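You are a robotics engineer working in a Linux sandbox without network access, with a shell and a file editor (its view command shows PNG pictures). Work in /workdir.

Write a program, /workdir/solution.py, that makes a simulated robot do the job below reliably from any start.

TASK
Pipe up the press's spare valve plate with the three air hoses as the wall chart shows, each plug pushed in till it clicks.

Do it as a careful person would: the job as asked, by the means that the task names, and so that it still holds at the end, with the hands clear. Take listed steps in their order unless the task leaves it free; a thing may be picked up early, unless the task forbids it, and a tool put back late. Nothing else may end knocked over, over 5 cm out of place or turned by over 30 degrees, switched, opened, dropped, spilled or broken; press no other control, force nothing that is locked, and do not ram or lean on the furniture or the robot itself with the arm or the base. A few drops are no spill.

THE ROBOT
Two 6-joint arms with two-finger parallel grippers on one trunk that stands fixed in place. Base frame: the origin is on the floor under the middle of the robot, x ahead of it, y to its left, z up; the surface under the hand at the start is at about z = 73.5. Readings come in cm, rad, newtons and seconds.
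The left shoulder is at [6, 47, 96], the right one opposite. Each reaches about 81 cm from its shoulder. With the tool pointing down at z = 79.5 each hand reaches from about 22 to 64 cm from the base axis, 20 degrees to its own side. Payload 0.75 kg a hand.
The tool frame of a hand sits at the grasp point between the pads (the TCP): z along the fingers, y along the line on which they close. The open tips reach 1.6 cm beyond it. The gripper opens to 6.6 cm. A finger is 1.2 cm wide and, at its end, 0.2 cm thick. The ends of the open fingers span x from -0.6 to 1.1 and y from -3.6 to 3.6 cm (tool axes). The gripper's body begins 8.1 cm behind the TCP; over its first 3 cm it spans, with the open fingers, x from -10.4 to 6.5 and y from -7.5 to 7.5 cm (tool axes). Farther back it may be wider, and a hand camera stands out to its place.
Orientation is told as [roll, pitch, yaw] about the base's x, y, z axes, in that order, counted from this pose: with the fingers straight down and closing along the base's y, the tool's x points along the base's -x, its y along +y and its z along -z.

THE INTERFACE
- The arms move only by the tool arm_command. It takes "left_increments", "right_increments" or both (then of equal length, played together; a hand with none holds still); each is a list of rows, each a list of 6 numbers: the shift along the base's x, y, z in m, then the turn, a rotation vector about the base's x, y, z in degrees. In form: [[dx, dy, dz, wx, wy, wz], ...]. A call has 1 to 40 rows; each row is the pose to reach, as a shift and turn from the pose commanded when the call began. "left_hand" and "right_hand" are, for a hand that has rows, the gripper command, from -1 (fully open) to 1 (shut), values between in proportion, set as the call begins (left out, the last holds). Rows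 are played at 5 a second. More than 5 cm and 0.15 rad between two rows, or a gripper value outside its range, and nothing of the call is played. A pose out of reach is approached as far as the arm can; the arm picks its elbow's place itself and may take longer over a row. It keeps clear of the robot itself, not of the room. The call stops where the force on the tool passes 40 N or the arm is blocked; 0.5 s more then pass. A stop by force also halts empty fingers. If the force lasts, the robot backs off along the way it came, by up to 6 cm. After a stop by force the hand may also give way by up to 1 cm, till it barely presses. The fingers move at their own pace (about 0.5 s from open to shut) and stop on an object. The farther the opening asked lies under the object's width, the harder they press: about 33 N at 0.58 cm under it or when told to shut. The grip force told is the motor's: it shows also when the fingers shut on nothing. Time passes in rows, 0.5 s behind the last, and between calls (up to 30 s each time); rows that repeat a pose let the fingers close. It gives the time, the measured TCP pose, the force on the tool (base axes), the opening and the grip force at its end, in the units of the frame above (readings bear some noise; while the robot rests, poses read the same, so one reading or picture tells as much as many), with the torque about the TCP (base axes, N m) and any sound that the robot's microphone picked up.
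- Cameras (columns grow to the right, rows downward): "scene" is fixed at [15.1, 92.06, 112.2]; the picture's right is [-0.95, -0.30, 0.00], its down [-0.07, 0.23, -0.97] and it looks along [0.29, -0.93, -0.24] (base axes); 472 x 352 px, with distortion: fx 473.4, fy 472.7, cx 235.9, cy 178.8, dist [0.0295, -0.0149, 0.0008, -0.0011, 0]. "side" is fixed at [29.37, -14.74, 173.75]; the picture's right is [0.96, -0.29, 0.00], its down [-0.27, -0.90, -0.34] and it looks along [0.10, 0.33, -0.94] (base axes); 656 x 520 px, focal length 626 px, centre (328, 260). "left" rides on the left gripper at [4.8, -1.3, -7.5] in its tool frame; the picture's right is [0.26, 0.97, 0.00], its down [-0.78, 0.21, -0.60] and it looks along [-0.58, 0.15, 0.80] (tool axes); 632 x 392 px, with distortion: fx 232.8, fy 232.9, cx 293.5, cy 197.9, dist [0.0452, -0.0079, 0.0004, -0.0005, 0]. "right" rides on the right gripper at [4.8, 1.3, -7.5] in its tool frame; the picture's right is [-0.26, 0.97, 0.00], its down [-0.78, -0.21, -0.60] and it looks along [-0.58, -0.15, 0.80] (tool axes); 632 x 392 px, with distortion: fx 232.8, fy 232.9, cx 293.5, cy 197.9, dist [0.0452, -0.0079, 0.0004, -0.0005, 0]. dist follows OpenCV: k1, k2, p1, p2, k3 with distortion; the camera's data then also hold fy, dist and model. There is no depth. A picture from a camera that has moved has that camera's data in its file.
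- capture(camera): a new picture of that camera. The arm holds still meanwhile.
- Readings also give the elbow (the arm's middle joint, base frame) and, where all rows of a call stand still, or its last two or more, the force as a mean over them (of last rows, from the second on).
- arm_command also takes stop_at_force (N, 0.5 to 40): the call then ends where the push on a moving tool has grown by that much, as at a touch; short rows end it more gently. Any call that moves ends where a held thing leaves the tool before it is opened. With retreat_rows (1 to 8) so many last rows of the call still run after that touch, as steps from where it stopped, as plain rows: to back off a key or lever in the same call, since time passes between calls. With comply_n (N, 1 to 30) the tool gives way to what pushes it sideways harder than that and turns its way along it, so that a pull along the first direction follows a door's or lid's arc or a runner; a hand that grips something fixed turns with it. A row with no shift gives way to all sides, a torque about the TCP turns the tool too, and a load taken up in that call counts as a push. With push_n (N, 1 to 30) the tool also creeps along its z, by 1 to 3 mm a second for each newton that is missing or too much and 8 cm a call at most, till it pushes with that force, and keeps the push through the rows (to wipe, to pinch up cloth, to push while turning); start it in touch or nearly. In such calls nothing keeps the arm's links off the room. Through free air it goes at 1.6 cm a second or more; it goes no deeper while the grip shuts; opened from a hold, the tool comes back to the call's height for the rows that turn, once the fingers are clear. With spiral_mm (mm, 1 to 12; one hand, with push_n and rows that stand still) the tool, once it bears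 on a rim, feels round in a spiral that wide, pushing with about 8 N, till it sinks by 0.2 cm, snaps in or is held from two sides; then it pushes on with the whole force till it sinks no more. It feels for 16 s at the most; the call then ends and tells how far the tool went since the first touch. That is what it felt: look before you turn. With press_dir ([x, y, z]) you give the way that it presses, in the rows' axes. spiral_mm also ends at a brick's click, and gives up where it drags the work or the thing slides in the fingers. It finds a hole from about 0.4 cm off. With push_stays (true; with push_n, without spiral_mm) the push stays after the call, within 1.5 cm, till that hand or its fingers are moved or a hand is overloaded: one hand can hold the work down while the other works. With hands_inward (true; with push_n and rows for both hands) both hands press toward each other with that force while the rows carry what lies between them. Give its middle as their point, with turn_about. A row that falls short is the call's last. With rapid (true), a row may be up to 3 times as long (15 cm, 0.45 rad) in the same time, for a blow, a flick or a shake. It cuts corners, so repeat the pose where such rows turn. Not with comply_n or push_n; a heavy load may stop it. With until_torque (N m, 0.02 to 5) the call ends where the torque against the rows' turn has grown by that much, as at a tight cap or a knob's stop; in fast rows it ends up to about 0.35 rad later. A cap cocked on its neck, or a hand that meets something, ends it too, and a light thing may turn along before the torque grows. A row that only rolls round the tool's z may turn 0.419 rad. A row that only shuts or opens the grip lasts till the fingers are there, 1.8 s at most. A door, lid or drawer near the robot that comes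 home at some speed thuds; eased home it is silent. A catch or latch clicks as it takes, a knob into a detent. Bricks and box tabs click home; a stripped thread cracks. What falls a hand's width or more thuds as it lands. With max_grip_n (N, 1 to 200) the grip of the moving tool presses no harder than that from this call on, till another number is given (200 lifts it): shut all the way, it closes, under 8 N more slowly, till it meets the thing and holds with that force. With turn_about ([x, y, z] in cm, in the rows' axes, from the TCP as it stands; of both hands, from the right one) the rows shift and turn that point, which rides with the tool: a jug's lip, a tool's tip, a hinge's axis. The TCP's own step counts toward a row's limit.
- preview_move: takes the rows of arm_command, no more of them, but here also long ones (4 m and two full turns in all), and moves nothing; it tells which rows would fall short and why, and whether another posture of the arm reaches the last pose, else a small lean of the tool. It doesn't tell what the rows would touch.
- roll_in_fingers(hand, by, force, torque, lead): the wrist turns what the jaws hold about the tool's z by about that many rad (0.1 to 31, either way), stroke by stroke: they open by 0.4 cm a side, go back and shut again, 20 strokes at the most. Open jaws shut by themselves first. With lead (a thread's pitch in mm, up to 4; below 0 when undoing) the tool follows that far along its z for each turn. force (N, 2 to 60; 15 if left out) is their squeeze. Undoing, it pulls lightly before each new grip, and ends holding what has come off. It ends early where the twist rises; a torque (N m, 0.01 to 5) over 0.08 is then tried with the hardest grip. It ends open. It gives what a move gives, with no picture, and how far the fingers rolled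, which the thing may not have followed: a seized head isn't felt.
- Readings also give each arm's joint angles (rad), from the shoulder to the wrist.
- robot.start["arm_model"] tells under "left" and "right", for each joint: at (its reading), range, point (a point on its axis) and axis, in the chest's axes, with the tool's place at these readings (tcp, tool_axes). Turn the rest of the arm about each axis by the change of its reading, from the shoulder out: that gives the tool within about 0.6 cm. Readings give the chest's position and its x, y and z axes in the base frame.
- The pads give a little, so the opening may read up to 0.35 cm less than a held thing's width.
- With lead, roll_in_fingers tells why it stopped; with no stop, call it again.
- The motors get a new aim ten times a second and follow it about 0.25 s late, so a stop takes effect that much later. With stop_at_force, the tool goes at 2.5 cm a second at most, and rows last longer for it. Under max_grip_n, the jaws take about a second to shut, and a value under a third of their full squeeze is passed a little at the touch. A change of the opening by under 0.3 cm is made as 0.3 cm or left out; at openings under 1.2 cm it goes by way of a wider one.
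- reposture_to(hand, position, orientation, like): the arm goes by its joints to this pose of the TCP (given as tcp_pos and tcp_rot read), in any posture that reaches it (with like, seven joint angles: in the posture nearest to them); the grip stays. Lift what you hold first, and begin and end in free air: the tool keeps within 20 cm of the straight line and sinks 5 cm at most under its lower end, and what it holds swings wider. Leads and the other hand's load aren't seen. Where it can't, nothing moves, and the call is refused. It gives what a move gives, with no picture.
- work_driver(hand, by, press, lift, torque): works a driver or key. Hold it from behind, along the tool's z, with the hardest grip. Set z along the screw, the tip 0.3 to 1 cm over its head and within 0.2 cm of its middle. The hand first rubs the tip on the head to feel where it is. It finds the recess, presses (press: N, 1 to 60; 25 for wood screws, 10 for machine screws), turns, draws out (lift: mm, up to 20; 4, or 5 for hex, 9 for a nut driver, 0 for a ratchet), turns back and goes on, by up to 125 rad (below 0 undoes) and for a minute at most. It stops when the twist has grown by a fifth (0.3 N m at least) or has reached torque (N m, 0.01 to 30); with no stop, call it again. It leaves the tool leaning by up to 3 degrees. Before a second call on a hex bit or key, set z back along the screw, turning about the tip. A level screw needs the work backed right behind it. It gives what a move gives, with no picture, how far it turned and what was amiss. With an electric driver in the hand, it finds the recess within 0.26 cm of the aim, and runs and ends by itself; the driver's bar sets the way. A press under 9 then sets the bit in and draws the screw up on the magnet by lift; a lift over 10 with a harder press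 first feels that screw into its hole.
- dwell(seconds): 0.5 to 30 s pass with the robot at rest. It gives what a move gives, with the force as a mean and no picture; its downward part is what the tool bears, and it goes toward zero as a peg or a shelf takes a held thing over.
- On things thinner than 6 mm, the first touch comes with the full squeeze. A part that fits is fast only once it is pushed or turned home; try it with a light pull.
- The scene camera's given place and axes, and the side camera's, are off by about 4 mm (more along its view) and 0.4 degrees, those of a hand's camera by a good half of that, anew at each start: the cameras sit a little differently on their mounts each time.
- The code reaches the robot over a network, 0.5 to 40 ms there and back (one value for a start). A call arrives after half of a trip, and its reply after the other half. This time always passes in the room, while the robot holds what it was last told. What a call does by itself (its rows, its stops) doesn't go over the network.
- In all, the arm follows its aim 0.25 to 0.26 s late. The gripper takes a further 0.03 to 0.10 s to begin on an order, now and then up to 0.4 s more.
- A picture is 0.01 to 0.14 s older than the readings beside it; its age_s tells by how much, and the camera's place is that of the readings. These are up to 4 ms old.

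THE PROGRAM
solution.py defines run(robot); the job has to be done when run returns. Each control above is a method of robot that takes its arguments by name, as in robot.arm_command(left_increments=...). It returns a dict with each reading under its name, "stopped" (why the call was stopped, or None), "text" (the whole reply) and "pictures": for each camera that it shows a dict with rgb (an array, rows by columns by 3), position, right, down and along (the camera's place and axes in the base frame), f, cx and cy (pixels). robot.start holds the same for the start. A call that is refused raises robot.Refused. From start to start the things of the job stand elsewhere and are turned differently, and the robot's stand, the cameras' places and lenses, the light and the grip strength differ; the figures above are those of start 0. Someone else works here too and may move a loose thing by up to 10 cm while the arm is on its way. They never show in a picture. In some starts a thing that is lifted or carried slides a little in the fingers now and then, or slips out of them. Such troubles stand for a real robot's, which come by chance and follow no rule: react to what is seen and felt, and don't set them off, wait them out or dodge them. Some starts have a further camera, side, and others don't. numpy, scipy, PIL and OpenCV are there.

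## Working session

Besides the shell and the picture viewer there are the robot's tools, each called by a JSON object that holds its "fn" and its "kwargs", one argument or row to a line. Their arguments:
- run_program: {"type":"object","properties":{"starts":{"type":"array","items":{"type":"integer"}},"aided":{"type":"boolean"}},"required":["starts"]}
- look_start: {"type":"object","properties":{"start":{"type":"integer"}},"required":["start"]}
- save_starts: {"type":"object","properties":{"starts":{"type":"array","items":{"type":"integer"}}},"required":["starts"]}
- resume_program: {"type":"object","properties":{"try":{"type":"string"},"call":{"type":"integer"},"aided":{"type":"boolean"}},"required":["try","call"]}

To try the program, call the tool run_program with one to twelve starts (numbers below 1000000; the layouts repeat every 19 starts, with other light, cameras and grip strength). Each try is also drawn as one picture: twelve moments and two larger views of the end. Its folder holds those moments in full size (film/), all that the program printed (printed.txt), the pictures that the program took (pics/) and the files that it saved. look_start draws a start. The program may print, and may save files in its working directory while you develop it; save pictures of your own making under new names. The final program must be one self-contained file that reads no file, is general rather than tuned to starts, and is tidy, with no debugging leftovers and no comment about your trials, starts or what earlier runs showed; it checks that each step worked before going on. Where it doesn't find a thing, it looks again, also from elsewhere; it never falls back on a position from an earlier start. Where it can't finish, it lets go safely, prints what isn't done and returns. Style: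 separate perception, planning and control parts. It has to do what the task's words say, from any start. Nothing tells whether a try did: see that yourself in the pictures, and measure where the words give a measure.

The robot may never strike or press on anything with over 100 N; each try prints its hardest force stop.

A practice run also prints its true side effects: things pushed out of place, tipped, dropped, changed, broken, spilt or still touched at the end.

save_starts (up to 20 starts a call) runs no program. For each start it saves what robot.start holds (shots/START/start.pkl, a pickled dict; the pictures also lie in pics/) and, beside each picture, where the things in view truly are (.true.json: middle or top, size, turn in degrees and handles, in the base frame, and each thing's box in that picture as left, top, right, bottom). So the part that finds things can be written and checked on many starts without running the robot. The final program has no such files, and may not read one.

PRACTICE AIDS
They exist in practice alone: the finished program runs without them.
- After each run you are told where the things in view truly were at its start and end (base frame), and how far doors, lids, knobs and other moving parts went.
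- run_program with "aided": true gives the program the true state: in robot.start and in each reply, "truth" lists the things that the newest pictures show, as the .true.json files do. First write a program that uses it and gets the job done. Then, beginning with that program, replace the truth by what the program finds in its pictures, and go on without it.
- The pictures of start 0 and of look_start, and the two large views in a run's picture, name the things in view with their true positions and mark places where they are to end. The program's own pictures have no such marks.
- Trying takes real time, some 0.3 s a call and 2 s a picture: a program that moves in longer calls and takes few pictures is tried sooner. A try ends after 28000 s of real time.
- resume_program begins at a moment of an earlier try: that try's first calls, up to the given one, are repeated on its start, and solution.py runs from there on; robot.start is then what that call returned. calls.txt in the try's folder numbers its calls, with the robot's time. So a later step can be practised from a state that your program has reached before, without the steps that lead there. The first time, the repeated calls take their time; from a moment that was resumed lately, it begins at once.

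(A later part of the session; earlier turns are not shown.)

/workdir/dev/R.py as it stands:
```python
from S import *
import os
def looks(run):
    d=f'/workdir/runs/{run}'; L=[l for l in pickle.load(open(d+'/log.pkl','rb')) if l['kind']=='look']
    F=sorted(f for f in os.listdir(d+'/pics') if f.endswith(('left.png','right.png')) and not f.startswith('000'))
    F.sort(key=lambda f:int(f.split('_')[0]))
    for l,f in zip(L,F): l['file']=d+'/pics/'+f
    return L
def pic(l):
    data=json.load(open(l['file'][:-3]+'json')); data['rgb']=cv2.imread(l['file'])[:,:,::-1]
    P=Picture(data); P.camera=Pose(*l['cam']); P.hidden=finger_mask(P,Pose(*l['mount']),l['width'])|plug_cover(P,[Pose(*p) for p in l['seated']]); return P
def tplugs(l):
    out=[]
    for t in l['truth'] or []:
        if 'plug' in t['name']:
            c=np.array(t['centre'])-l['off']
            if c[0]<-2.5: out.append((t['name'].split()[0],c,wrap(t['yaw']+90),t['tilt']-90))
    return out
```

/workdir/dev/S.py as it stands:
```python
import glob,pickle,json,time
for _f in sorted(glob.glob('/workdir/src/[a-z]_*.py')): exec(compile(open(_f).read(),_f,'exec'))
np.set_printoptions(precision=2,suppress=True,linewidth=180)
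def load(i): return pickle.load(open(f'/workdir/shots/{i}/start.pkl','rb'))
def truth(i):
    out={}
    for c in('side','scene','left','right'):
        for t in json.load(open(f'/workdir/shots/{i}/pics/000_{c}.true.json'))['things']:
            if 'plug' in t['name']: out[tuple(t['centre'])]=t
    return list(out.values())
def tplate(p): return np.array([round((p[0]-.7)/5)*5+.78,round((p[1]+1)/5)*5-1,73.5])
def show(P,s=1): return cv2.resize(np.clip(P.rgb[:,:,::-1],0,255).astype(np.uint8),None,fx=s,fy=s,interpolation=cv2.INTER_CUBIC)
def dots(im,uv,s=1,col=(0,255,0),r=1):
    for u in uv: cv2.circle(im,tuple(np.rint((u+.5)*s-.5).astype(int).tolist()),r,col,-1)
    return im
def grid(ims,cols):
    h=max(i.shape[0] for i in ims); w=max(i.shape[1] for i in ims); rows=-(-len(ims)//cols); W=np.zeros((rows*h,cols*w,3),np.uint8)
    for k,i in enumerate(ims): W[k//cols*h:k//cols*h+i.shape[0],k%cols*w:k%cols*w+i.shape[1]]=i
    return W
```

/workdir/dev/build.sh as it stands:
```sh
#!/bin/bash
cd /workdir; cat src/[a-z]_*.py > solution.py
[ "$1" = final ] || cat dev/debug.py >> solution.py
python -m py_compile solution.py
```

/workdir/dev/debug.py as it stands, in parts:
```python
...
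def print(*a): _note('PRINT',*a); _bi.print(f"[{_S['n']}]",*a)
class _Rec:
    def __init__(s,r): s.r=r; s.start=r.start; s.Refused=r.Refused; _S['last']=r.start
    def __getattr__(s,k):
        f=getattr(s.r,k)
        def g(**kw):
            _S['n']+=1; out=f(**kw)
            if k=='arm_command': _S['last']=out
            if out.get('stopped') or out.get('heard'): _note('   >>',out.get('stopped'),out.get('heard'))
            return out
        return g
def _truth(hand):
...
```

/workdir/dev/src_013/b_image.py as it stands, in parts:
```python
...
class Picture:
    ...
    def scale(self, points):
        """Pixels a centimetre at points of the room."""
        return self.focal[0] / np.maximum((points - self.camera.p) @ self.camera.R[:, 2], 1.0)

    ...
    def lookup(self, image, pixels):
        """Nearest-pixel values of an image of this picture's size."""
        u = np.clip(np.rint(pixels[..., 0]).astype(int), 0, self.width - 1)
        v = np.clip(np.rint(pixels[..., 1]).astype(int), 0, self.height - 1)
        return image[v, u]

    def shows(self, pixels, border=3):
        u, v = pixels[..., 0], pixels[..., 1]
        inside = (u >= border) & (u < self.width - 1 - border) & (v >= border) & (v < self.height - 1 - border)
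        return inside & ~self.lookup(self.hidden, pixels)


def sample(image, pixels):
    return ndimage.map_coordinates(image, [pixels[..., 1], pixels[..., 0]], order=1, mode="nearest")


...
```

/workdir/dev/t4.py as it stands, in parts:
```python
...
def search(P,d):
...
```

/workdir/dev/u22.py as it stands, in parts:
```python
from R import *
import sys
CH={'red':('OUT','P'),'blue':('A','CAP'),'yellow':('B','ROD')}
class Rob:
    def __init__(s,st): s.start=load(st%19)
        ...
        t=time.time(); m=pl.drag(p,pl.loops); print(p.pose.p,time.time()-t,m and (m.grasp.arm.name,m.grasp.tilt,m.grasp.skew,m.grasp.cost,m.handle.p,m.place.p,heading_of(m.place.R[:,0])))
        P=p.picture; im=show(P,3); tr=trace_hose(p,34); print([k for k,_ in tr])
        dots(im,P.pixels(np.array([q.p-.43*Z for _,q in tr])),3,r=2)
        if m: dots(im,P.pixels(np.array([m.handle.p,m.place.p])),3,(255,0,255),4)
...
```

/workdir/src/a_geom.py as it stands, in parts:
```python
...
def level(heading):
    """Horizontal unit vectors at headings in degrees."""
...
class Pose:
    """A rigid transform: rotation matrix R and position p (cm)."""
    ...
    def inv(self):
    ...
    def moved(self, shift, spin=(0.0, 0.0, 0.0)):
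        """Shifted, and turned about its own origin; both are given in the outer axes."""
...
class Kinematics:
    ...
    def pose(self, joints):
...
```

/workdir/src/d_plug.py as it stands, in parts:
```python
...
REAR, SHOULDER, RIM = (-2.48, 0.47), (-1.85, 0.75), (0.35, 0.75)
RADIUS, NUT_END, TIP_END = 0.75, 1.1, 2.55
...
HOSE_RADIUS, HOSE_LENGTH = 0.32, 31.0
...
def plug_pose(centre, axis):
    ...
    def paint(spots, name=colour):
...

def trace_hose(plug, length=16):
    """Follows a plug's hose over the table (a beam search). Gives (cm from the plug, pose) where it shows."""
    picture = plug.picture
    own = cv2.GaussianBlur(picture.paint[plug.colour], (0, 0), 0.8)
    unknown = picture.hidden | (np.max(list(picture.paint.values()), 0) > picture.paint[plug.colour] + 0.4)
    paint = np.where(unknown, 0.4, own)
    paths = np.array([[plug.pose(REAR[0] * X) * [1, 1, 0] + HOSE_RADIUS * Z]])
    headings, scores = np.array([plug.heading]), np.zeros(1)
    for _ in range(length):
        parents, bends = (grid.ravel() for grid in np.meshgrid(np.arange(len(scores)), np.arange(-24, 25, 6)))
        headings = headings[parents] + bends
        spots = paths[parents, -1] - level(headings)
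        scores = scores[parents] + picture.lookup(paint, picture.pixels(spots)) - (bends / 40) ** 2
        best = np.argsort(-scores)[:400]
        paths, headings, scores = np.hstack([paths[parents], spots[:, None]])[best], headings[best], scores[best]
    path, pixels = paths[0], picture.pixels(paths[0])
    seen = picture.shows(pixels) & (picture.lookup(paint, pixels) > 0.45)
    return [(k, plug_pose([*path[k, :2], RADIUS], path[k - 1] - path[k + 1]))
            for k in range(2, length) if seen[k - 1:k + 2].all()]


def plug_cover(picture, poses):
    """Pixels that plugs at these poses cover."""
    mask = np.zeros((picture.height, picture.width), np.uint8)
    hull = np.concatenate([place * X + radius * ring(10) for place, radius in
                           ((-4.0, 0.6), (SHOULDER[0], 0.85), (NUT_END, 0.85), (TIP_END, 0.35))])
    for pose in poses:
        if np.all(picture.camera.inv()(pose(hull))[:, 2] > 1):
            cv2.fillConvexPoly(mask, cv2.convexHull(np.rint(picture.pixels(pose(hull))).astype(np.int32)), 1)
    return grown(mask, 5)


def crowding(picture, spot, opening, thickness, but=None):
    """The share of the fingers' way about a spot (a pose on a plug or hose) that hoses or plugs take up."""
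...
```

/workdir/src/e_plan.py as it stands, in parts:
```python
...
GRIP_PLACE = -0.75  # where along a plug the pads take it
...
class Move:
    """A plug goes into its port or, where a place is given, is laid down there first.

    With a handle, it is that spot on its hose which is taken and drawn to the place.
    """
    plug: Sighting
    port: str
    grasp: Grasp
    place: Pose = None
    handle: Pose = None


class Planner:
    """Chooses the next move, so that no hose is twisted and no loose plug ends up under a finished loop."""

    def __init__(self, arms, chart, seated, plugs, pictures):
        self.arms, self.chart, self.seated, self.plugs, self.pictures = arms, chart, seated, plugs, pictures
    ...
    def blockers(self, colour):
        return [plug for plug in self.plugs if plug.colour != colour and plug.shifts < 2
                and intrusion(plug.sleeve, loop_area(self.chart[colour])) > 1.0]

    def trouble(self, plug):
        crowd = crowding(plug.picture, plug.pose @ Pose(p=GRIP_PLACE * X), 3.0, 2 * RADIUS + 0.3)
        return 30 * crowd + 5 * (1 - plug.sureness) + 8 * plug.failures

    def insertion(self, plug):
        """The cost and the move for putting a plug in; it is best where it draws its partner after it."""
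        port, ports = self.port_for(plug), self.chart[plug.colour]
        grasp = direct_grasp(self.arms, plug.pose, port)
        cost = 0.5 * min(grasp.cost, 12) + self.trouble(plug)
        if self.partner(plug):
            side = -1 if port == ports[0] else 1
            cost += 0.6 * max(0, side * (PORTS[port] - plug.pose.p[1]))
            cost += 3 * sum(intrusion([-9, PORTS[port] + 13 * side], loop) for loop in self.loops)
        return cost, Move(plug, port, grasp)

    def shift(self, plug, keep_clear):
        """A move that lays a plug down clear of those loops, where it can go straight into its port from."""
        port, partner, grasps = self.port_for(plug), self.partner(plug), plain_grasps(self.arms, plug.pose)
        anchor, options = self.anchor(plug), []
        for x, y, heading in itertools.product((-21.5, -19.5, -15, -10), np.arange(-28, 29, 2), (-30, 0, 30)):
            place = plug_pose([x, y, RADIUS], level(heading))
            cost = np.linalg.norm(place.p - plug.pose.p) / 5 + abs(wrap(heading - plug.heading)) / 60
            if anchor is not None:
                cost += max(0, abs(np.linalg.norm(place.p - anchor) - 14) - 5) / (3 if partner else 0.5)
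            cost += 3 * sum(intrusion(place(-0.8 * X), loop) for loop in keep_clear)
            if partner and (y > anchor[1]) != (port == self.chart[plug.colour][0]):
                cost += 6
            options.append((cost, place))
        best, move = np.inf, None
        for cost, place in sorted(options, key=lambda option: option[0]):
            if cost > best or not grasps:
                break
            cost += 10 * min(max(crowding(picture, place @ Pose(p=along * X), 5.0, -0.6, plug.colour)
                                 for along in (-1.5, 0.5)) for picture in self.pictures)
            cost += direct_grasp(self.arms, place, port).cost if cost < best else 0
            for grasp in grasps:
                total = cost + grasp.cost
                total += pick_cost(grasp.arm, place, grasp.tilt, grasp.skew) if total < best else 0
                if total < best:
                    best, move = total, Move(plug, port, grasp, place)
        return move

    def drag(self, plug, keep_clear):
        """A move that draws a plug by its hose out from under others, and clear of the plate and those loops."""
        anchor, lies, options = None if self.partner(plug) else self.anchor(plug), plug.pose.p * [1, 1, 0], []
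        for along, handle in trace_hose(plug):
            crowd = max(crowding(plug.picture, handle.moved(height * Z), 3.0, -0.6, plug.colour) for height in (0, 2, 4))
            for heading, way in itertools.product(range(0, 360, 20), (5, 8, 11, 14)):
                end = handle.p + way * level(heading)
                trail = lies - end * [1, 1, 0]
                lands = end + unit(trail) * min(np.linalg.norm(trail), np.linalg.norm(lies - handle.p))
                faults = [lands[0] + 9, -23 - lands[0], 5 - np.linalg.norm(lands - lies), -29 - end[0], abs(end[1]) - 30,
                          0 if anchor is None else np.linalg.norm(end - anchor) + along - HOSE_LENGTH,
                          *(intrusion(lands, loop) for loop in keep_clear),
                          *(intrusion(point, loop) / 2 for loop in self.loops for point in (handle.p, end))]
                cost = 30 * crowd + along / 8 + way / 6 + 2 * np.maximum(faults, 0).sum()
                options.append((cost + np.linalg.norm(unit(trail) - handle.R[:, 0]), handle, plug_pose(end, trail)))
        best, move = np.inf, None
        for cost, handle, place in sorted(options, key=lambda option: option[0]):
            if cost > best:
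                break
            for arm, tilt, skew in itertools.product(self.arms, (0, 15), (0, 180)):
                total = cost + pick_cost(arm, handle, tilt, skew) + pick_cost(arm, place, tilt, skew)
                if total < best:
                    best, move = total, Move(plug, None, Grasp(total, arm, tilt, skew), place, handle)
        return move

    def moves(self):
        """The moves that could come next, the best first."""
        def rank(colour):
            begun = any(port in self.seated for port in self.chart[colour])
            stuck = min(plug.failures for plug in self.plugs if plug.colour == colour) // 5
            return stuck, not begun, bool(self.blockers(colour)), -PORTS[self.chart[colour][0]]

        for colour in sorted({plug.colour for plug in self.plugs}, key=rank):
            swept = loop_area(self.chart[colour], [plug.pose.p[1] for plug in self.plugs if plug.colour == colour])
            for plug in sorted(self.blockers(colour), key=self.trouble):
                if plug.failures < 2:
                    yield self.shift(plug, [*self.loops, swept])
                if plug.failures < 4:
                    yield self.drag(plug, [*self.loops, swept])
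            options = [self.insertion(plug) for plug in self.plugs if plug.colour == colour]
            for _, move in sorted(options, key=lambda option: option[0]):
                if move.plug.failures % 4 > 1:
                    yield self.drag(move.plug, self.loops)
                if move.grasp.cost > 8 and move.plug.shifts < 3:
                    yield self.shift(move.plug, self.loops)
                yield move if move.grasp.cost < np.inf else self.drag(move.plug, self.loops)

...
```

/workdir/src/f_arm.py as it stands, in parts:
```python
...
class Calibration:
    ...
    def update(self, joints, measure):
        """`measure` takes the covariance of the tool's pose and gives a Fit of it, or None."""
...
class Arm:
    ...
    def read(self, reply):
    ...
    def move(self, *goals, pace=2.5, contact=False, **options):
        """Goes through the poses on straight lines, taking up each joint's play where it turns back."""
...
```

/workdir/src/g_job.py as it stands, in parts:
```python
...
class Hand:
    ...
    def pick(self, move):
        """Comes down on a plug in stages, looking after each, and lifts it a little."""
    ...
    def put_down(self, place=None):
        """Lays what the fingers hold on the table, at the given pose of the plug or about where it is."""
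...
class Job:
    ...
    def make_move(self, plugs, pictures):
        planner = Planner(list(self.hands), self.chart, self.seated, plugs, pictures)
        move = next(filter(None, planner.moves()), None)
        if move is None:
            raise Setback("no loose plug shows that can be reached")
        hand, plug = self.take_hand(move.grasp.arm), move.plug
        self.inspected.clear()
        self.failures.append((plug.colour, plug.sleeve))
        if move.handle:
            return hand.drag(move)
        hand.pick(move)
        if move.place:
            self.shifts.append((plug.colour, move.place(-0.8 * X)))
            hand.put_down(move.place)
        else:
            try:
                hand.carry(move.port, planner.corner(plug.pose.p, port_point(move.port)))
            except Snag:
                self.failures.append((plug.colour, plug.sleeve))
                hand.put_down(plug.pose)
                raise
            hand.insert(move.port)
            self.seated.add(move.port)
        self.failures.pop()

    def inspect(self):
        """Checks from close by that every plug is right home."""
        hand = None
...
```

View /workdir/v/a.png

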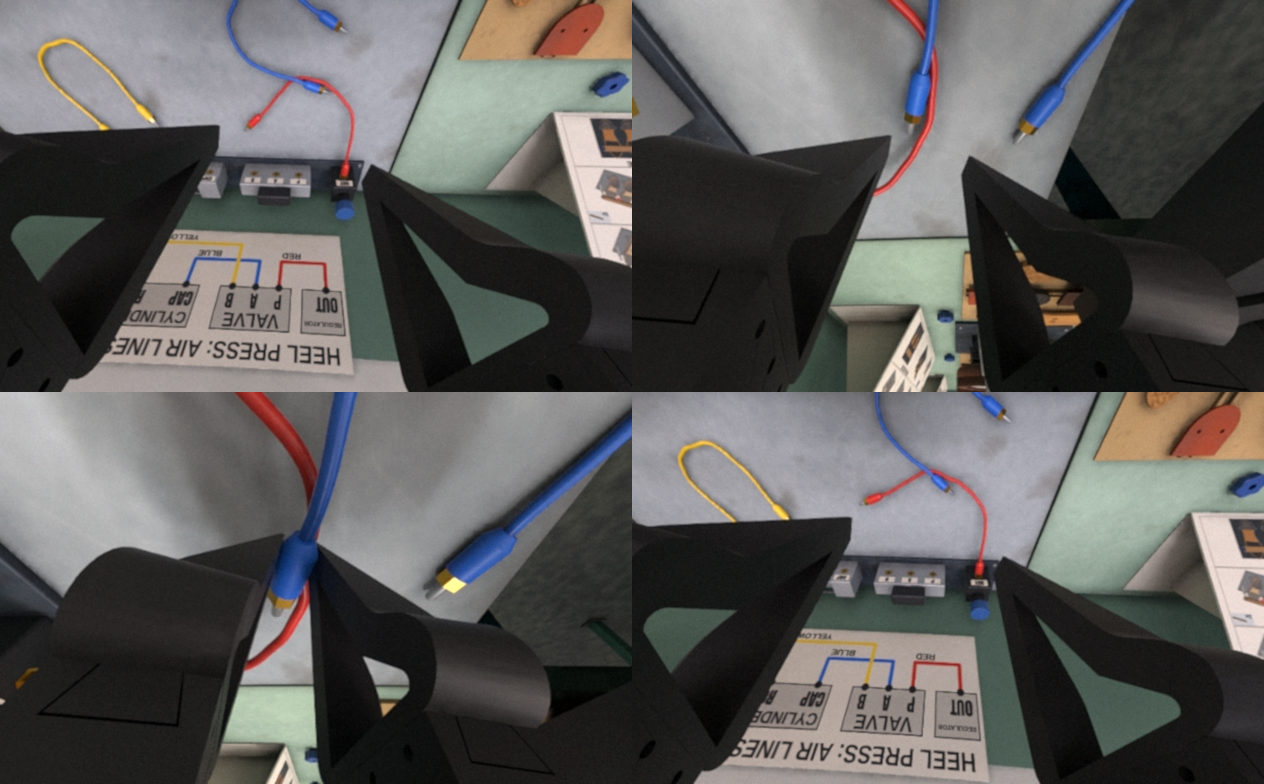

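```bash
cd /workdir/dev; sed -i 's/        dots(im,P.pixels(np.array(\[q.p-.43\*Z for _,q in tr\])),3,r=2)/        dots(im,P.pixels(np.array([p.pose.p]+[q.p-.43*Z for _,q in tr])),3,r=2)/; s/tr=trace_hose(p,34)/tr=trace_hose(p)/' u22.py; python u22.py 013_start19,386,393,yellow,OUT/P/A/CAP/ROD 013_start31,322,333,blue,OUT/P/B/ROD 013_start31,470,484,blue,OUT/CAP/B/ROD 013_start31,0,4,yellow, | cut -c1-200
```

```text
[-3.75 -7.63  0.74] 0.15706872940063477 ('left', 15, 0, np.float64(10.367208127444611), array([-9.22, -7.78,  0.75]), array([-23.22,  -7.78,   0.75]), 0.44896731978618015)
[2, 3, 4]
[-10.1   25.53   0.74] 0.18938040733337402 ('left', 0, 0, np.float64(1.6228076390249726), array([-14.58,  25.5 ,   0.75]), array([-19.58,  25.5 ,   0.75]), 0.19401506892926468)
[2, 3, 4, 5, 6, 7, 8, 9, 10, 11, 12, 13, 14, 15]
[-13.23  11.9    0.73] 0.010569334030151367 None
[]
[-10.73  13.26   0.72] 0.13445234298706055 ('left', 0, 0, np.float64(1.8261440905953437), array([-16.39,   5.7 ,   0.75]), array([-20.22,   2.48,   0.75]), 48.619328196367526)
[2, 3, 4, 5, 6, 7, 8, 9, 10, 11, 12, 13, 14, 15]
[-15.2   -7.96   0.75] 0.13285088539123535 ('left', 0, 0, np.float64(1.212311411896436), array([-19.48,  -9.25,   0.75]), array([-24.18, -10.96,   0.75]), 18.512624644847136)
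[2, 3, 4, 5, 6, 7, 8, 9, 10, 11, 12, 13, 14, 15]
[-11.88 -18.51   0.75] 0.14368867874145508 ('right', 0, 0, np.float64(1.12705581277047), array([-16.15, -19.83,   0.75]), array([-20.85, -21.54,   0.75]), 18.684874238064168)
[2, 3, 4, 5, 6, 7, 8, 9, 10, 11, 12, 13, 14, 15]
```

View /workdir/v/a.png

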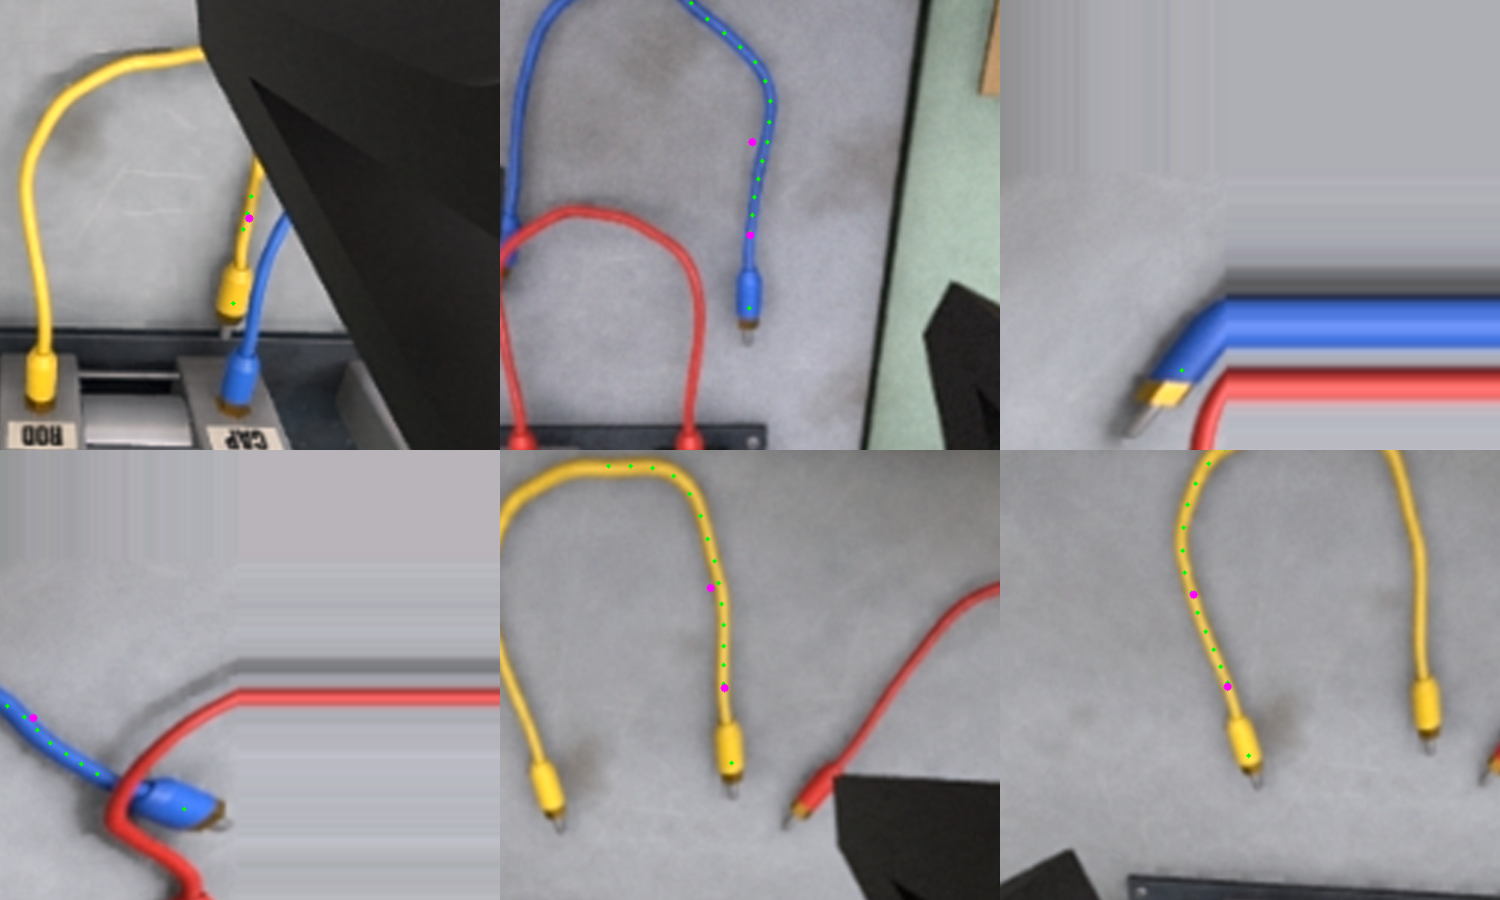

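```bash
cd /workdir; cat > dev/ed.py <<'E'
def sub(p,*pairs):
    s=open(p).read()
    for a,b in zip(pairs[::2],pairs[1::2]):
        assert s.count(a)==1,(p,a,s.count(a))
        s=s.replace(a,b)
    open(p,'w').write(s)
def between(p,a,b,new):
    s=open(p).read(); i=s.index(a); j=s.index(b,i); open(p,'w').write(s[:i]+new+s[j:])
E
PYTHONPATH=dev python - <<'E'
from ed import *
between('src/d_plug.py','def trace_hose','def plug_cover','''def hose_likeness(pictures, colour, spots):
    """The mean paint at spots, over the pictures in which nothing else covers them."""
    total, weights = 0.04, 0.1
    for picture in pictures:
        pixels = picture.pixels(spots)
        others = np.max([picture.lookup(paint, pixels) for name, paint in picture.paint.items() if name != colour], 0)
        weight = picture.shows(pixels) * (others < 0.5) * picture.scale(spots) / 8
        total, weights = total + weight * sample(picture.paint[colour], pixels), weights + weight
    return total / weights


def trace_hose(pictures, plug, length=16):
    """Follows a plug's hose over the table (a beam search). Gives (cm from the plug, pose) where it shows."""
    paths = np.array([[plug.pose(REAR[0] * X) * [1, 1, 0] + HOSE_RADIUS * Z]])
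    headings, scores = np.array([plug.heading]), np.zeros(1)
    for _ in range(length):
        parents, bends = (grid.ravel() for grid in np.meshgrid(np.arange(len(scores)), np.arange(-24, 25, 6)))
        headings = headings[parents] + bends
        spots = paths[parents, -1] - level(headings)
        scores = scores[parents] + hose_likeness(pictures, plug.colour, spots) - (bends / 60) ** 2
        best = np.argsort(-scores)[:400]
        paths, headings, scores = np.hstack([paths[parents], spots[:, None]])[best], headings[best], scores[best]
    path = paths[0]
    seen = hose_likeness(pictures, plug.colour, path) > 0.42
    return [(k, plug_pose([*path[k, :2], RADIUS], path[k - 1] - path[k + 1]))
            for k in range(2, length) if seen[k - 1:k + 2].all()]


''')
sub('src/e_plan.py','''        for along, handle in trace_hose(plug):
            crowd = max(crowding(plug.picture, handle.moved(height * Z), 3.0, -0.6, plug.colour) for height in (0, 2, 4))
''','''        for along, handle in trace_hose(self.pictures, plug):
            crowd = max(self.crowd(handle.moved(height * Z), 3.6, plug.colour) for height in (0, 2, 4))
''',
'''            cost += 10 * min(max(crowding(picture, place @ Pose(p=along * X), 5.0, -0.6, plug.colour)
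                                 for along in (-1.5, 0.5)) for picture in self.pictures)
''','''            cost += 10 * max(self.crowd(place @ Pose(p=along * X), 5.0, plug.colour) for along in (-1.5, 0.5))
''',
'''    def trouble(self, plug):''','''    def crowd(self, spot, width, colour):
        """How much of the room about a spot is taken up by hoses of other colours, in every picture that shows it."""
        return min((crowding(picture, spot, width, -0.6, colour) for picture in self.pictures
                    if picture.shows(picture.pixels(spot.p))), default=0.1)

    def trouble(self, plug):''')
E
cd dev; sed -i 's/trace_hose(p)/trace_hose(Ps,p)/; s/P=p.picture;/P=max(Ps,key=lambda P:P.shows(P.pixels(p.pose(np.outer(np.arange(-12,1),X)))).sum());/' u22.py;  python u22.py 013_start19,386,393,yellow,OUT/P/A/CAP/ROD 013_start19,386,389,yellow,OUT/P/A/CAP/ROD 013_start31,322,333,blue,OUT/P/B/ROD 013_start31,470,484,blue,OUT/CAP/B/ROD | cut -c1-200
```

```text
[-3.75 -7.63  0.74] 0.1992478370666504 ('right', 15, 0, np.float64(5.658048048508311), array([-16.85,  -9.57,   0.75]), array([-18.76, -20.41,   0.75]), 40.404618426954165)
[2, 3, 4, 5, 6, 7, 8, 9, 10, 11, 12, 13, 14, 15]
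[-4.92 -7.81  0.75] 0.022097110748291016 None
[]
[-10.1   25.53   0.74] 0.26604223251342773 ('left', 0, 0, np.float64(1.6079848152080045), array([-14.57,  25.71,   0.75]), array([-19.57,  25.71,   0.75]), -1.0717407933647751)
[2, 3, 4, 5, 6, 7, 8, 9, 10, 11, 12, 13, 14, 15]
[-13.23  11.9    0.73] 0.35364866256713867 ('left', 0, 0, np.float64(2.328886203383394), array([-19.55,  13.26,   0.75]), array([-27.07,  10.52,   0.75]), 5.691411408047236)
[2, 3, 4, 5, 6, 7, 8, 9, 10, 11, 12, 13, 14, 15]
[-10.73  13.26   0.72] 0.1781299114227295 ('left', 0, 0, np.float64(1.5630514530819937), array([-14.9 ,   7.07,   0.75]), array([-17.4 ,   2.74,   0.75]), 57.5997281672251)
[3, 4, 5, 6, 7, 8, 9, 10, 11, 12, 13, 14, 15]
```

View /workdir/v/a.png

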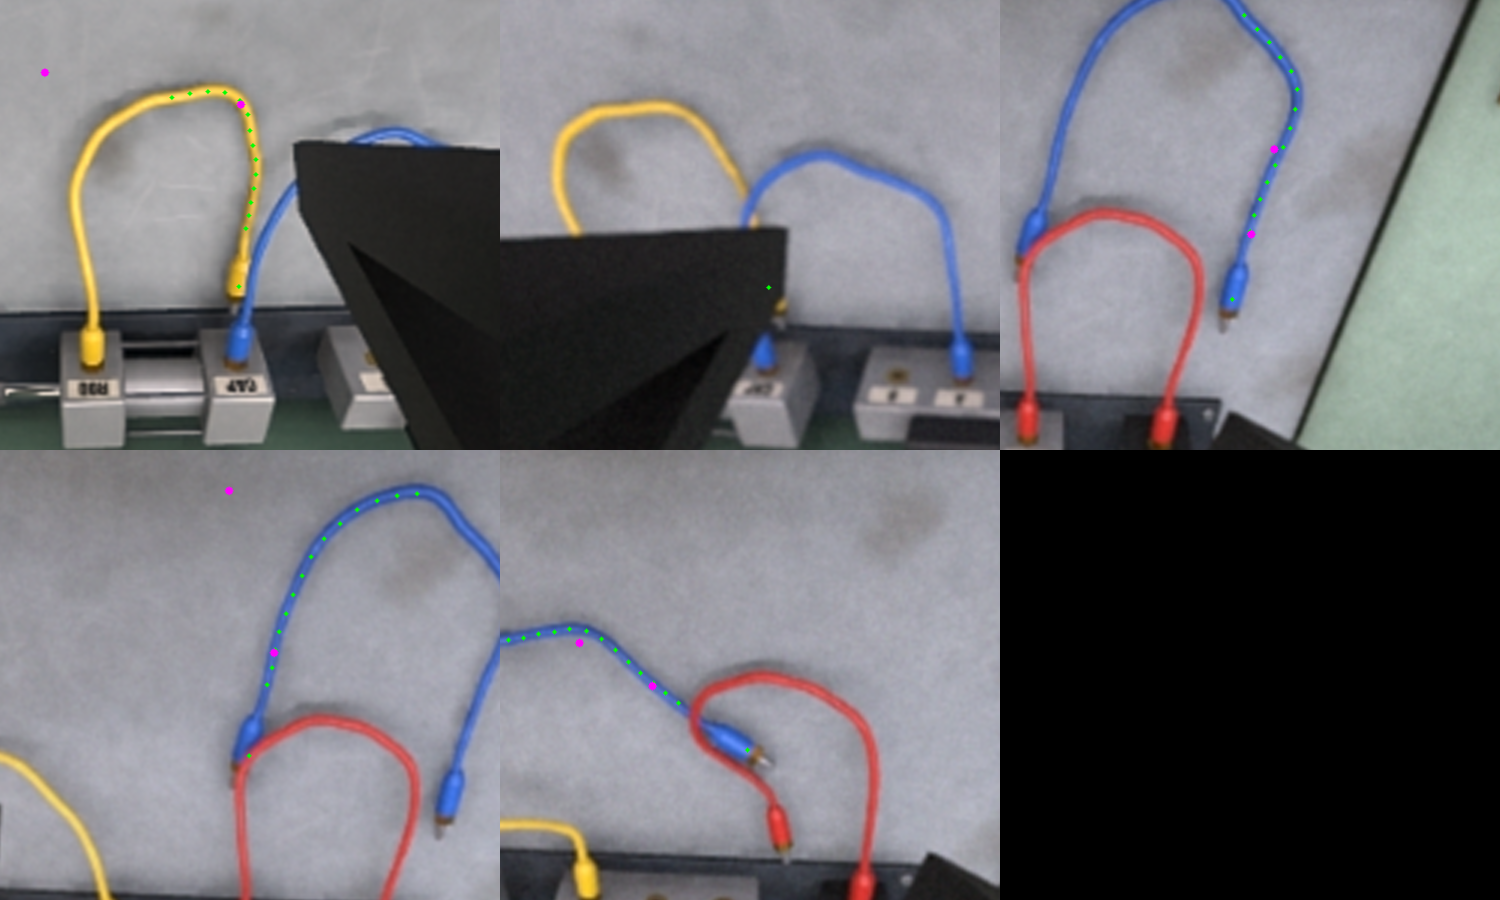

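```bash
cd /workdir/dev; cat > u23.py <<'E'
from R import *
import sys,re
from multiprocessing import Pool
def job(d):
    run=os.path.basename(d); L=looks(run); out=[]; lines=open(d+'/notes.txt').read().split('\n')
    for i,line in enumerate(lines):
        if ' survey ' in line: n=int(line[1:4]); k=int(line.split('survey')[1].split()[0])
        m=re.search(r'PICK (\w+) \[(.*?)\] (-?\d+)',line)
        if m:
            Ps=[pic(l) for l in [l for l in L if l['n']<=n][-k:]]; pose=plug_pose([float(v) for v in m[2].split()],level(float(m[3])))
            pl=Planner([],{},[],[],Ps)
            c=[max(pl.crowd((pose@Pose(p=(GRIP_PLACE-b*h)*X)).moved(h*Z),3.0,m[1]) for b in (0,.5)) for h in (0,1.5,3)]
            nxt=next((x[11:60] for x in lines[i+1:] if 'PRINT' in x or 'survey' in x),'')
            if max(c)>0.04: out.append('%s %s %s %s %s'%(run[-2:],line[:30],np.array(c),'P' if 'None' in line else 'S',nxt if 'urvey' not in nxt and not nxt.startswith('y ') else ''))
    return out
for o in Pool(2).map(job,sorted(glob.glob('/workdir/runs/013_start*'))+sorted(glob.glob('/workdir/runs/012_start*'))):
    for x in o[:9]: print(x)
E
python u23.py | cut -c1-120
```

```text
19 [ 74] PICK blue [-17.39  14.88 [0.12 0.12 0.09] S 
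19 [382] PICK yellow [-3.73 -7.62 [0.03 0.09 0.1 ] P  the yellow plug is not where it was seen
19 [394] PICK yellow [-3.75 -7.63 [0.04 0.04 0.1 ] P  the yellow plug is not where it was seen
19 [406] PICK yellow [-3.74 -7.62 [0.04 0.04 0.1 ] P  the yellow plug is not where it was seen
19 [418] PICK yellow [-3.75 -7.63 [0.04 0.04 0.1 ] P  the yellow plug is not where it was seen
19 [430] PICK yellow [-3.74 -7.64 [0.03 0.03 0.1 ] P  the yellow plug is not where it was seen
19 [442] PICK yellow [-3.73 -7.64 [0.03 0.04 0.1 ] P  the yellow plug is not where it was seen
19 [454] PICK yellow [-3.73 -7.62 [0.04 0.08 0.1 ] P  the yellow plug is not where it was seen
19 [466] PICK yellow [-3.73 -7.63 [0.03 0.09 0.1 ] P  the yellow plug is not where it was seen
20 [ 69] PICK blue [-13.74  20.1  [0.09 0.11 0.11] S 
28 [ 69] PICK blue [-17.04  13.41 [0.01 0.01 0.06] S 
29 [176] PICK blue [-17.01  15.57 [0.   0.   0.07] P 
30 [ 88] PICK red [-12.41   2.47  [0.03 0.08 0.12] P  the red plug is not where it was seen
30 [ 96] PICK red [-13.14  -1.03  [0.  0.1 0.1] P  the red plug is not where it was seen
30 [104] PICK red [-11.75   2.16  [0.03 0.08 0.11] P 
31 [ 34] PICK blue [-13.56  11.64 [0.11 0.   0.  ] S  the blue plug is not where it was seen
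31 [ 42] PICK blue [-13.62  11.65 [0.09 0.07 0.03] S  the blue plug is not where it was seen
31 [334] PICK blue [-13.23  11.9  [0.   0.13 0.11] P  the left arm was stopped: stopped in row 14 (lef
31 [434] PICK blue [-12.2   11.55 [0.06 0.08 0.08] P  the fingers do not hold the blue plug alone
31 [461] PICK blue [-10.71  13.28 [0.09 0.09 0.09] P  the fingers do not hold the blue plug alone
31 [485] PICK blue [-10.73  13.26 [0.08 0.07 0.08] P  the fingers do not hold the blue plug alone
31 [509] PICK blue [-10.65  13.35 [0.07 0.07 0.07] P  the blue plug is not where it was seen
31 [529] PICK blue [-10.7   13.31 [0.06 0.06 0.07] P  All six plugs are home.
34 [201] PICK blue [-16.14  13.7  [0.   0.01 0.11] P 
t2 [208] PICK blue [-15.42  19.35 [0.11 0.1  0.11] S 
t3 [ 72] PICK blue [-16.23  15.13 [0.12 0.11 0.04] S 
```

```bash
cd /workdir; PYTHONPATH=dev python - <<'E'
from ed import *
between('src/e_plan.py','    def trouble(self, plug):','    def insertion(self','''    def cover(self, plug):
        """How much other hoses lie in the fingers' way down to a plug."""
        spots = [(plug.pose @ Pose(p=(GRIP_PLACE - lean * height) * X)).moved(height * Z)
                 for height in (0, 1.5, 3) for lean in (0, 0.5)]
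        return max(self.crowd(spot, 3.0, plug.colour) for spot in spots)

    def trouble(self, plug):
        return 30 * self.cover(plug) + 5 * (1 - plug.sureness) + 8 * plug.failures

    def by_hose(self, plug):
        """A covered plug is drawn out by its hose; after two tries in vain, the other way is taken."""
        return (self.cover(plug) > 0.07 and plug.shifts < 3) != (plug.failures % 4 > 1)

''')
sub('src/e_plan.py','''                if plug.failures < 2:
                    yield self.shift(plug, [*self.loops, swept])
                if plug.failures < 4:
                    yield self.drag(plug, [*self.loops, swept])
''','''                for way in (self.drag, self.shift)[::1 if self.by_hose(plug) else -1]:
                    yield way(plug, [*self.loops, swept])
''',
'''and plug.shifts < 2
''','''and plug.shifts < 2 and plug.failures < 4
''',
'''                if move.plug.failures % 4 > 1:
''','''                if self.by_hose(move.plug):
''',
'''default=0.1)''','''default=0.05)''',
'''    handle: Pose = None
''','''    handle: Pose = None

    @property
    def landing(self):
        """About where the plug's sleeve comes to lie."""
        return self.place((self.handle or self.plug.pose).inv()(self.plug.sleeve))
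''')
sub('src/g_job.py','''        if move.handle:
            return hand.drag(move)
        hand.pick(move)
        if move.place:
            self.shifts.append((plug.colour, move.place(-0.8 * X)))
            hand.put_down(move.place)
        else:
            try:
''','''        if move.handle:
            hand.drag(move)
        elif move.place:
            hand.pick(move)
            hand.put_down(move.place)
        else:
            hand.pick(move)
            try:
''',
'''        self.failures.pop()
''','''            self.failures.pop()
        if move.place:
            self.shifts.append((plug.colour, move.landing))
''')
sub('dev/debug.py','''    def __init__(s,r): s.r=r; s.start=r.start; s.Refused=r.Refused; _S['last']=r.start
''','''    def __init__(s,r):
        s.r=r; s.start=r.start; s.Refused=r.Refused; _S['last']=r.start
        if r.start.get('time_s',0)>0:
            _bi.print(list(r.start),list(r.start['pictures']))
            s.start=dict(r.start); s.start.update(r.arm_command(left_increments=[[0]*6]*3,right_increments=[[0]*6]*3,left_hand=-1,right_hand=-1)); s.start['pictures']={}
            for c in('scene','side','left','right'):
                try: s.start['pictures'][c]=r.capture(camera=c)['pictures'][c]
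                except r.Refused: pass
''')
E
dev/build.sh; sed -n 368,376p runs/013_start19/calls.txt; awk -F'[][]' '$2>=365 && $2<=383' runs/013_start19/notes.txt | cut -c1-100; awk -F'[][]' '$2>=312 && $2<=334' runs/013_start31/notes.txt | cut -c1-100 | tail -5
```

```text
368 403.2 s arm_command
369 404.4 s arm_command
370 404.4 s capture
371 405.6 s arm_command
372 407.2 s arm_command
373 409.7 s arm_command
374 412.2 s arm_command
375 413.8 s arm_command
376 413.8 s capture
[365]     press plug [ -1.39 -17.97   4.45  -0.68   3.06] F [-23.3  -3.9   1.5] w 1.35 true [ -1.48 
[366]    >> None snap
[366]     press plug [ -1.11 -18.02   4.58  -0.66   2.94] F [-27.   -5.6   1.1] w 1.32 true [ -1.18 
[367]    hold [-0.23 -0.01  1.27] 25.0 plug [ -1.09 -18.02   4.42   0.29   0.24] F [-27.   -5.6   1.
[368]     press plug [ -1.11 -18.01   4.52   0.27   0.03] F [-30.5  -7.2   1.8] w 1.32 true [ -1.18 
[369]     press plug [ -1.09 -18.     4.51   0.27   0.08] F [-24.8   1.    3.1] w 1.32 true [ -1.18 
[370]    hold [-0.22 -0.01  1.27] 24.7 plug [ -1.08 -18.01   4.4   -0.12   0.29] F [-24.8   1.    3.
[370]    home True
[372]    grip 2.8 tcp [ -1.85 -18.17   5.57] F [0.8 0.2 0.4] w 2.83
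[381] survey 4 y(-3.7 -7.6 0.7|0 0|0.64)
[382] PICK yellow [-3.73 -7.62  0.75] 1 left tilt 25 skew 0 cost 0.5 -> B None
[318]    hold [-0.57  0.02  1.6 ] 23.1 plug [ -1.02 -18.     4.41   0.27   1.6 ] F [-24.8  11.5   0.
[318]    home True
[320]    grip 2.8 tcp [ -2.19 -17.68   5.61] F [-2.   3.5 -0.2] w 2.77
[333] survey 6 b(-10.1 25.5 0.7|0 -4|0.56) b(-13.2 11.9 0.7|-13 -3|0.47)
[334] PICK blue [-13.23  11.9    0.73] -13 left tilt 15 skew 0 cost 1.3 -> CAP None
```

{"fn": "resume_program", "kwargs": {
  "try": "013_start19",
  "call": 375,
  "aided": true
}}

```text
start 19: the program ran to its end; ended at 591 s after 159 calls; force stops 1, the hardest at 40 N; side effects: none; picture: runs/014_start19/film.png
truly, at the start (base frame, cm): red air hose middle [38.1, 19.1, 73.9]; red hose plug middle [49.3, 20.6, 74.2], turned -112.0 degrees; red hose plug middle [45.2, 10.4, 74.2], turned -112.0 degrees; blue air hose middle [25.7, 17.4, 73.8]; blue hose plug middle [32.0, 26.7, 74.2], turned -64.0 degrees; blue hose plug middle [37.1, 17.0, 74.3], turned -62.0 degrees; yellow air hose middle [38.1, -13.6, 73.9]; yellow hose plug middle [44.8, -4.5, 74.2], turned -65.0 degrees; yellow hose plug middle [49.4, -14.5, 74.2], turned -65.0 degrees; cork filler middle [23.5, 54.8, 75.1], turned 0.0 degrees
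truly, at the end (base frame, cm): red air hose middle [44.8, 31.1, 76.8]; red hose plug middle [54.6, 36.0, 78.0], turned -90.0 degrees; red hose plug middle [54.6, 26.0, 78.0], turned -90.0 degrees; blue air hose middle [45.0, 13.5, 76.9]; blue hose plug middle [54.6, 21.0, 78.0], turned -90.0 degrees; blue hose plug middle [54.6, 6.0, 78.0], turned -91.0 degrees; yellow air hose middle [45.6, 6.1, 76.8]; yellow hose plug middle [54.6, 16.0, 78.0], turned -89.0 degrees; yellow hose plug middle [54.6, -4.0, 78.0], turned -90.0 degrees; white flannel cloth middle [40.6, -50.0, 75.7], its own corners [[40.2, -50.7, 73.6], [48.8, -59.8, 73.6], [40.6, -56.0, 79.6], [38.1, -36.5, 73.6]], 30% lying open; cork filler middle [23.5, 54.8, 75.1], turned 0.0 degrees; chestnut lift middle [30.1, 63.5, 75.2], turned 0.0 degrees; ribbed heel tip middle [22.5, 63.5, 75.3], turned -90.0 degrees
['stopped', 'text', 'time_s', 'left_tcp_pos', 'left_tcp_rot', 'left_force', 'left_mean force', 'left_ft_torque', 'left_width', 'left_grip_force', 'left_joint angles', 'left_elbow', 'right_tcp_pos', 'right_tcp_rot', 'right_force', 'right_mean force', 'right_ft_torque', 'right_width', 'right_grip_force', 'right_joint angles', 'right_elbow', "left joints allow a turn about the tool's z of", 'chest position', 'chest axes', 'stops so far', 'truth', 'pictures', 'arm_model'] []
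[154] All six plugs are home.
```

```bash
cd /workdir; grep -vE "press|hold \[" runs/014_start19/notes.txt | cut -c1-200
```

```text
[  0] mount [ 4.74 -1.32 -7.69] 0.9838709677419355
[  0] mount [ 4.66  1.57 -7.81] 0.9838709677419355
[  0] plate [56.12 13.82 74.21]
[  8] survey 4 A/CAP/OUT/P/ROD y(-3.7 -7.6 0.7|0 0|0.64)
[  9] DRAG yellow [-3.7  -7.61  0.75] right tilt 15 skew 0 cost 5.9 [-16.8   -9.51   0.75] 48 -> [-18.71 -20.34   0.75] 40
[ 18]    grip 0.0 tcp [-16.88  -9.62   1.83] F [3.  4.2 0.7] w 0.53
[ 22]    grip 2.8 tcp [-18.99 -20.32   2.55] F [ 3.91  5.4  -1.5 ] w 2.83
[ 27] survey 2 A/CAP/OUT/P/ROD y(-5.3 -3.4 0.7|23 0|0.59)
[ 28] PICK yellow [-5.29 -3.35  0.75] 24 left tilt 25 skew 0 cost 0.3 -> B None
[ 30]    sight [-5.33 -3.38  0.71] 24 0 sure 1.00 tcp [-10.45  -5.24  10.21] crowd 0.00
[ 32]    sight [-5.33 -3.39  0.7 ] 24 1 sure 1.00 tcp [-8.32 -4.67  6.4 ] crowd 0.00
[ 34]    sight [-5.3  -3.37  0.69] 24 -0 sure 1.00 tcp [-7.2  -4.19  3.84] crowd 0.00
[ 37]    grip 0.0 tcp [-6.36 -4.15  1.92] F [-1.   0.9  0.7] w 1.32
[ 39]   picked plug [-5.25 -3.5   2.17 23.12 -1.03] F [ 6.3 -6.6 -5.7] w 1.3 true [-5.38 -3.5   2.22 23.    0.  ]
[ 42] INSERT B (0.0, 0)
[ 53]    enter True plug [-2.28  1.98  4.49  0.17 -0.32] F [-11.    6.6   2.5] w 1.3 true [-2.38  2.    4.57  1.   -1.  ]
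[ 81]    >> None snap
[ 86]    home True
[ 88]    grip 2.8 tcp [-2.4   1.98  5.79] F [-0.2  0.2  0.1] w 2.77
[ 93] survey 2 A/B/CAP/OUT/P/ROD 
[ 96]    DEPTH OUT -0.23 [np.float64(-0.2)]
[ 98]    DEPTH OUT -0.25 [np.float64(-0.2)]
[100]    DEPTH OUT -0.24 [np.float64(-0.2)]
[102]    grip 0.0 tcp [-2.41 21.98  5.44] F [-9.8   1.91  3.2 ] w 1.35
[133]    home True
[135]    grip 2.8 tcp [-2.03 21.96  5.46] F [-0.4  0.9 -0.3] w 2.83
[138]    DEPTH P -0.02 [np.float64(0.0)]
[141]    DEPTH A -0.0 [np.float64(0.0)]
[144]    DEPTH B 0.02 [np.float64(0.0)]
[147]    DEPTH CAP 0.01 [np.float64(0.0)]
[151]    DEPTH ROD 0.01 [np.float64(0.0)]
[154] PRINT All six plugs are home.
[154] cpu 14.889289747000001
```

{"fn": "resume_program", "kwargs": {
  "try": "013_start31",
  "call": 323,
  "aided": true
}}

```text
start 31: the program ran to its end; ended at 618 s after 195 calls; force stops 0; side effects: none; picture: runs/015_start31/film.png
truly, at the start (base frame, cm): red air hose middle [30.7, 20.4, 73.9]; red hose plug middle [41.9, 21.4, 74.2], turned -114.0 degrees; red hose plug middle [37.5, 11.4, 74.2], turned -114.0 degrees; blue air hose middle [28.5, 38.2, 73.9]; blue hose plug middle [39.7, 36.9, 74.2], turned -125.0 degrees; blue hose plug middle [33.4, 28.0, 74.2], turned -125.0 degrees; yellow air hose middle [27.7, -2.3, 73.9]; yellow hose plug middle [35.4, 5.9, 74.2], turned -73.0 degrees; yellow hose plug middle [38.7, -4.6, 74.2], turned -73.0 degrees
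truly, at the end (base frame, cm): red air hose middle [39.8, 31.1, 76.8]; red hose plug middle [49.6, 36.0, 78.0], turned -90.0 degrees; red hose plug middle [49.6, 26.0, 78.0], turned -90.0 degrees; blue air hose middle [40.0, 13.4, 77.0]; blue hose plug middle [49.6, 21.0, 78.0], turned -90.0 degrees; blue hose plug middle [49.6, 6.0, 78.0], turned -90.0 degrees; yellow air hose middle [40.6, 6.0, 76.9]; yellow hose plug middle [49.6, 16.0, 78.0], turned -89.0 degrees; yellow hose plug middle [49.6, -4.0, 78.0], turned -91.0 degrees; white flannel cloth middle [35.6, -50.0, 75.7], its own corners [[35.2, -50.7, 73.6], [43.8, -59.8, 73.6], [35.6, -56.0, 79.6], [33.1, -36.5, 73.6]], 30% lying open; cork filler middle [18.5, 54.8, 75.1], turned 0.0 degrees; chestnut lift middle [25.1, 63.5, 75.2], turned 0.0 degrees; ribbed heel tip middle [17.5, 63.5, 75.3], turned -90.0 degrees
['stopped', 'text', 'time_s', 'left_tcp_pos', 'left_tcp_rot', 'left_force', 'left_mean force', 'left_ft_torque', 'left_width', 'left_grip_force', 'left_joint angles', 'left_elbow', 'right_tcp_pos', 'right_tcp_rot', 'right_force', 'right_mean force', 'right_ft_torque', 'right_width', 'right_grip_force', 'right_joint angles', 'right_elbow', "right joints allow a turn about the tool's z of", 'chest position', 'chest axes', 'truth', 'pictures', 'arm_model'] []
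[190] All six plugs are home.
```

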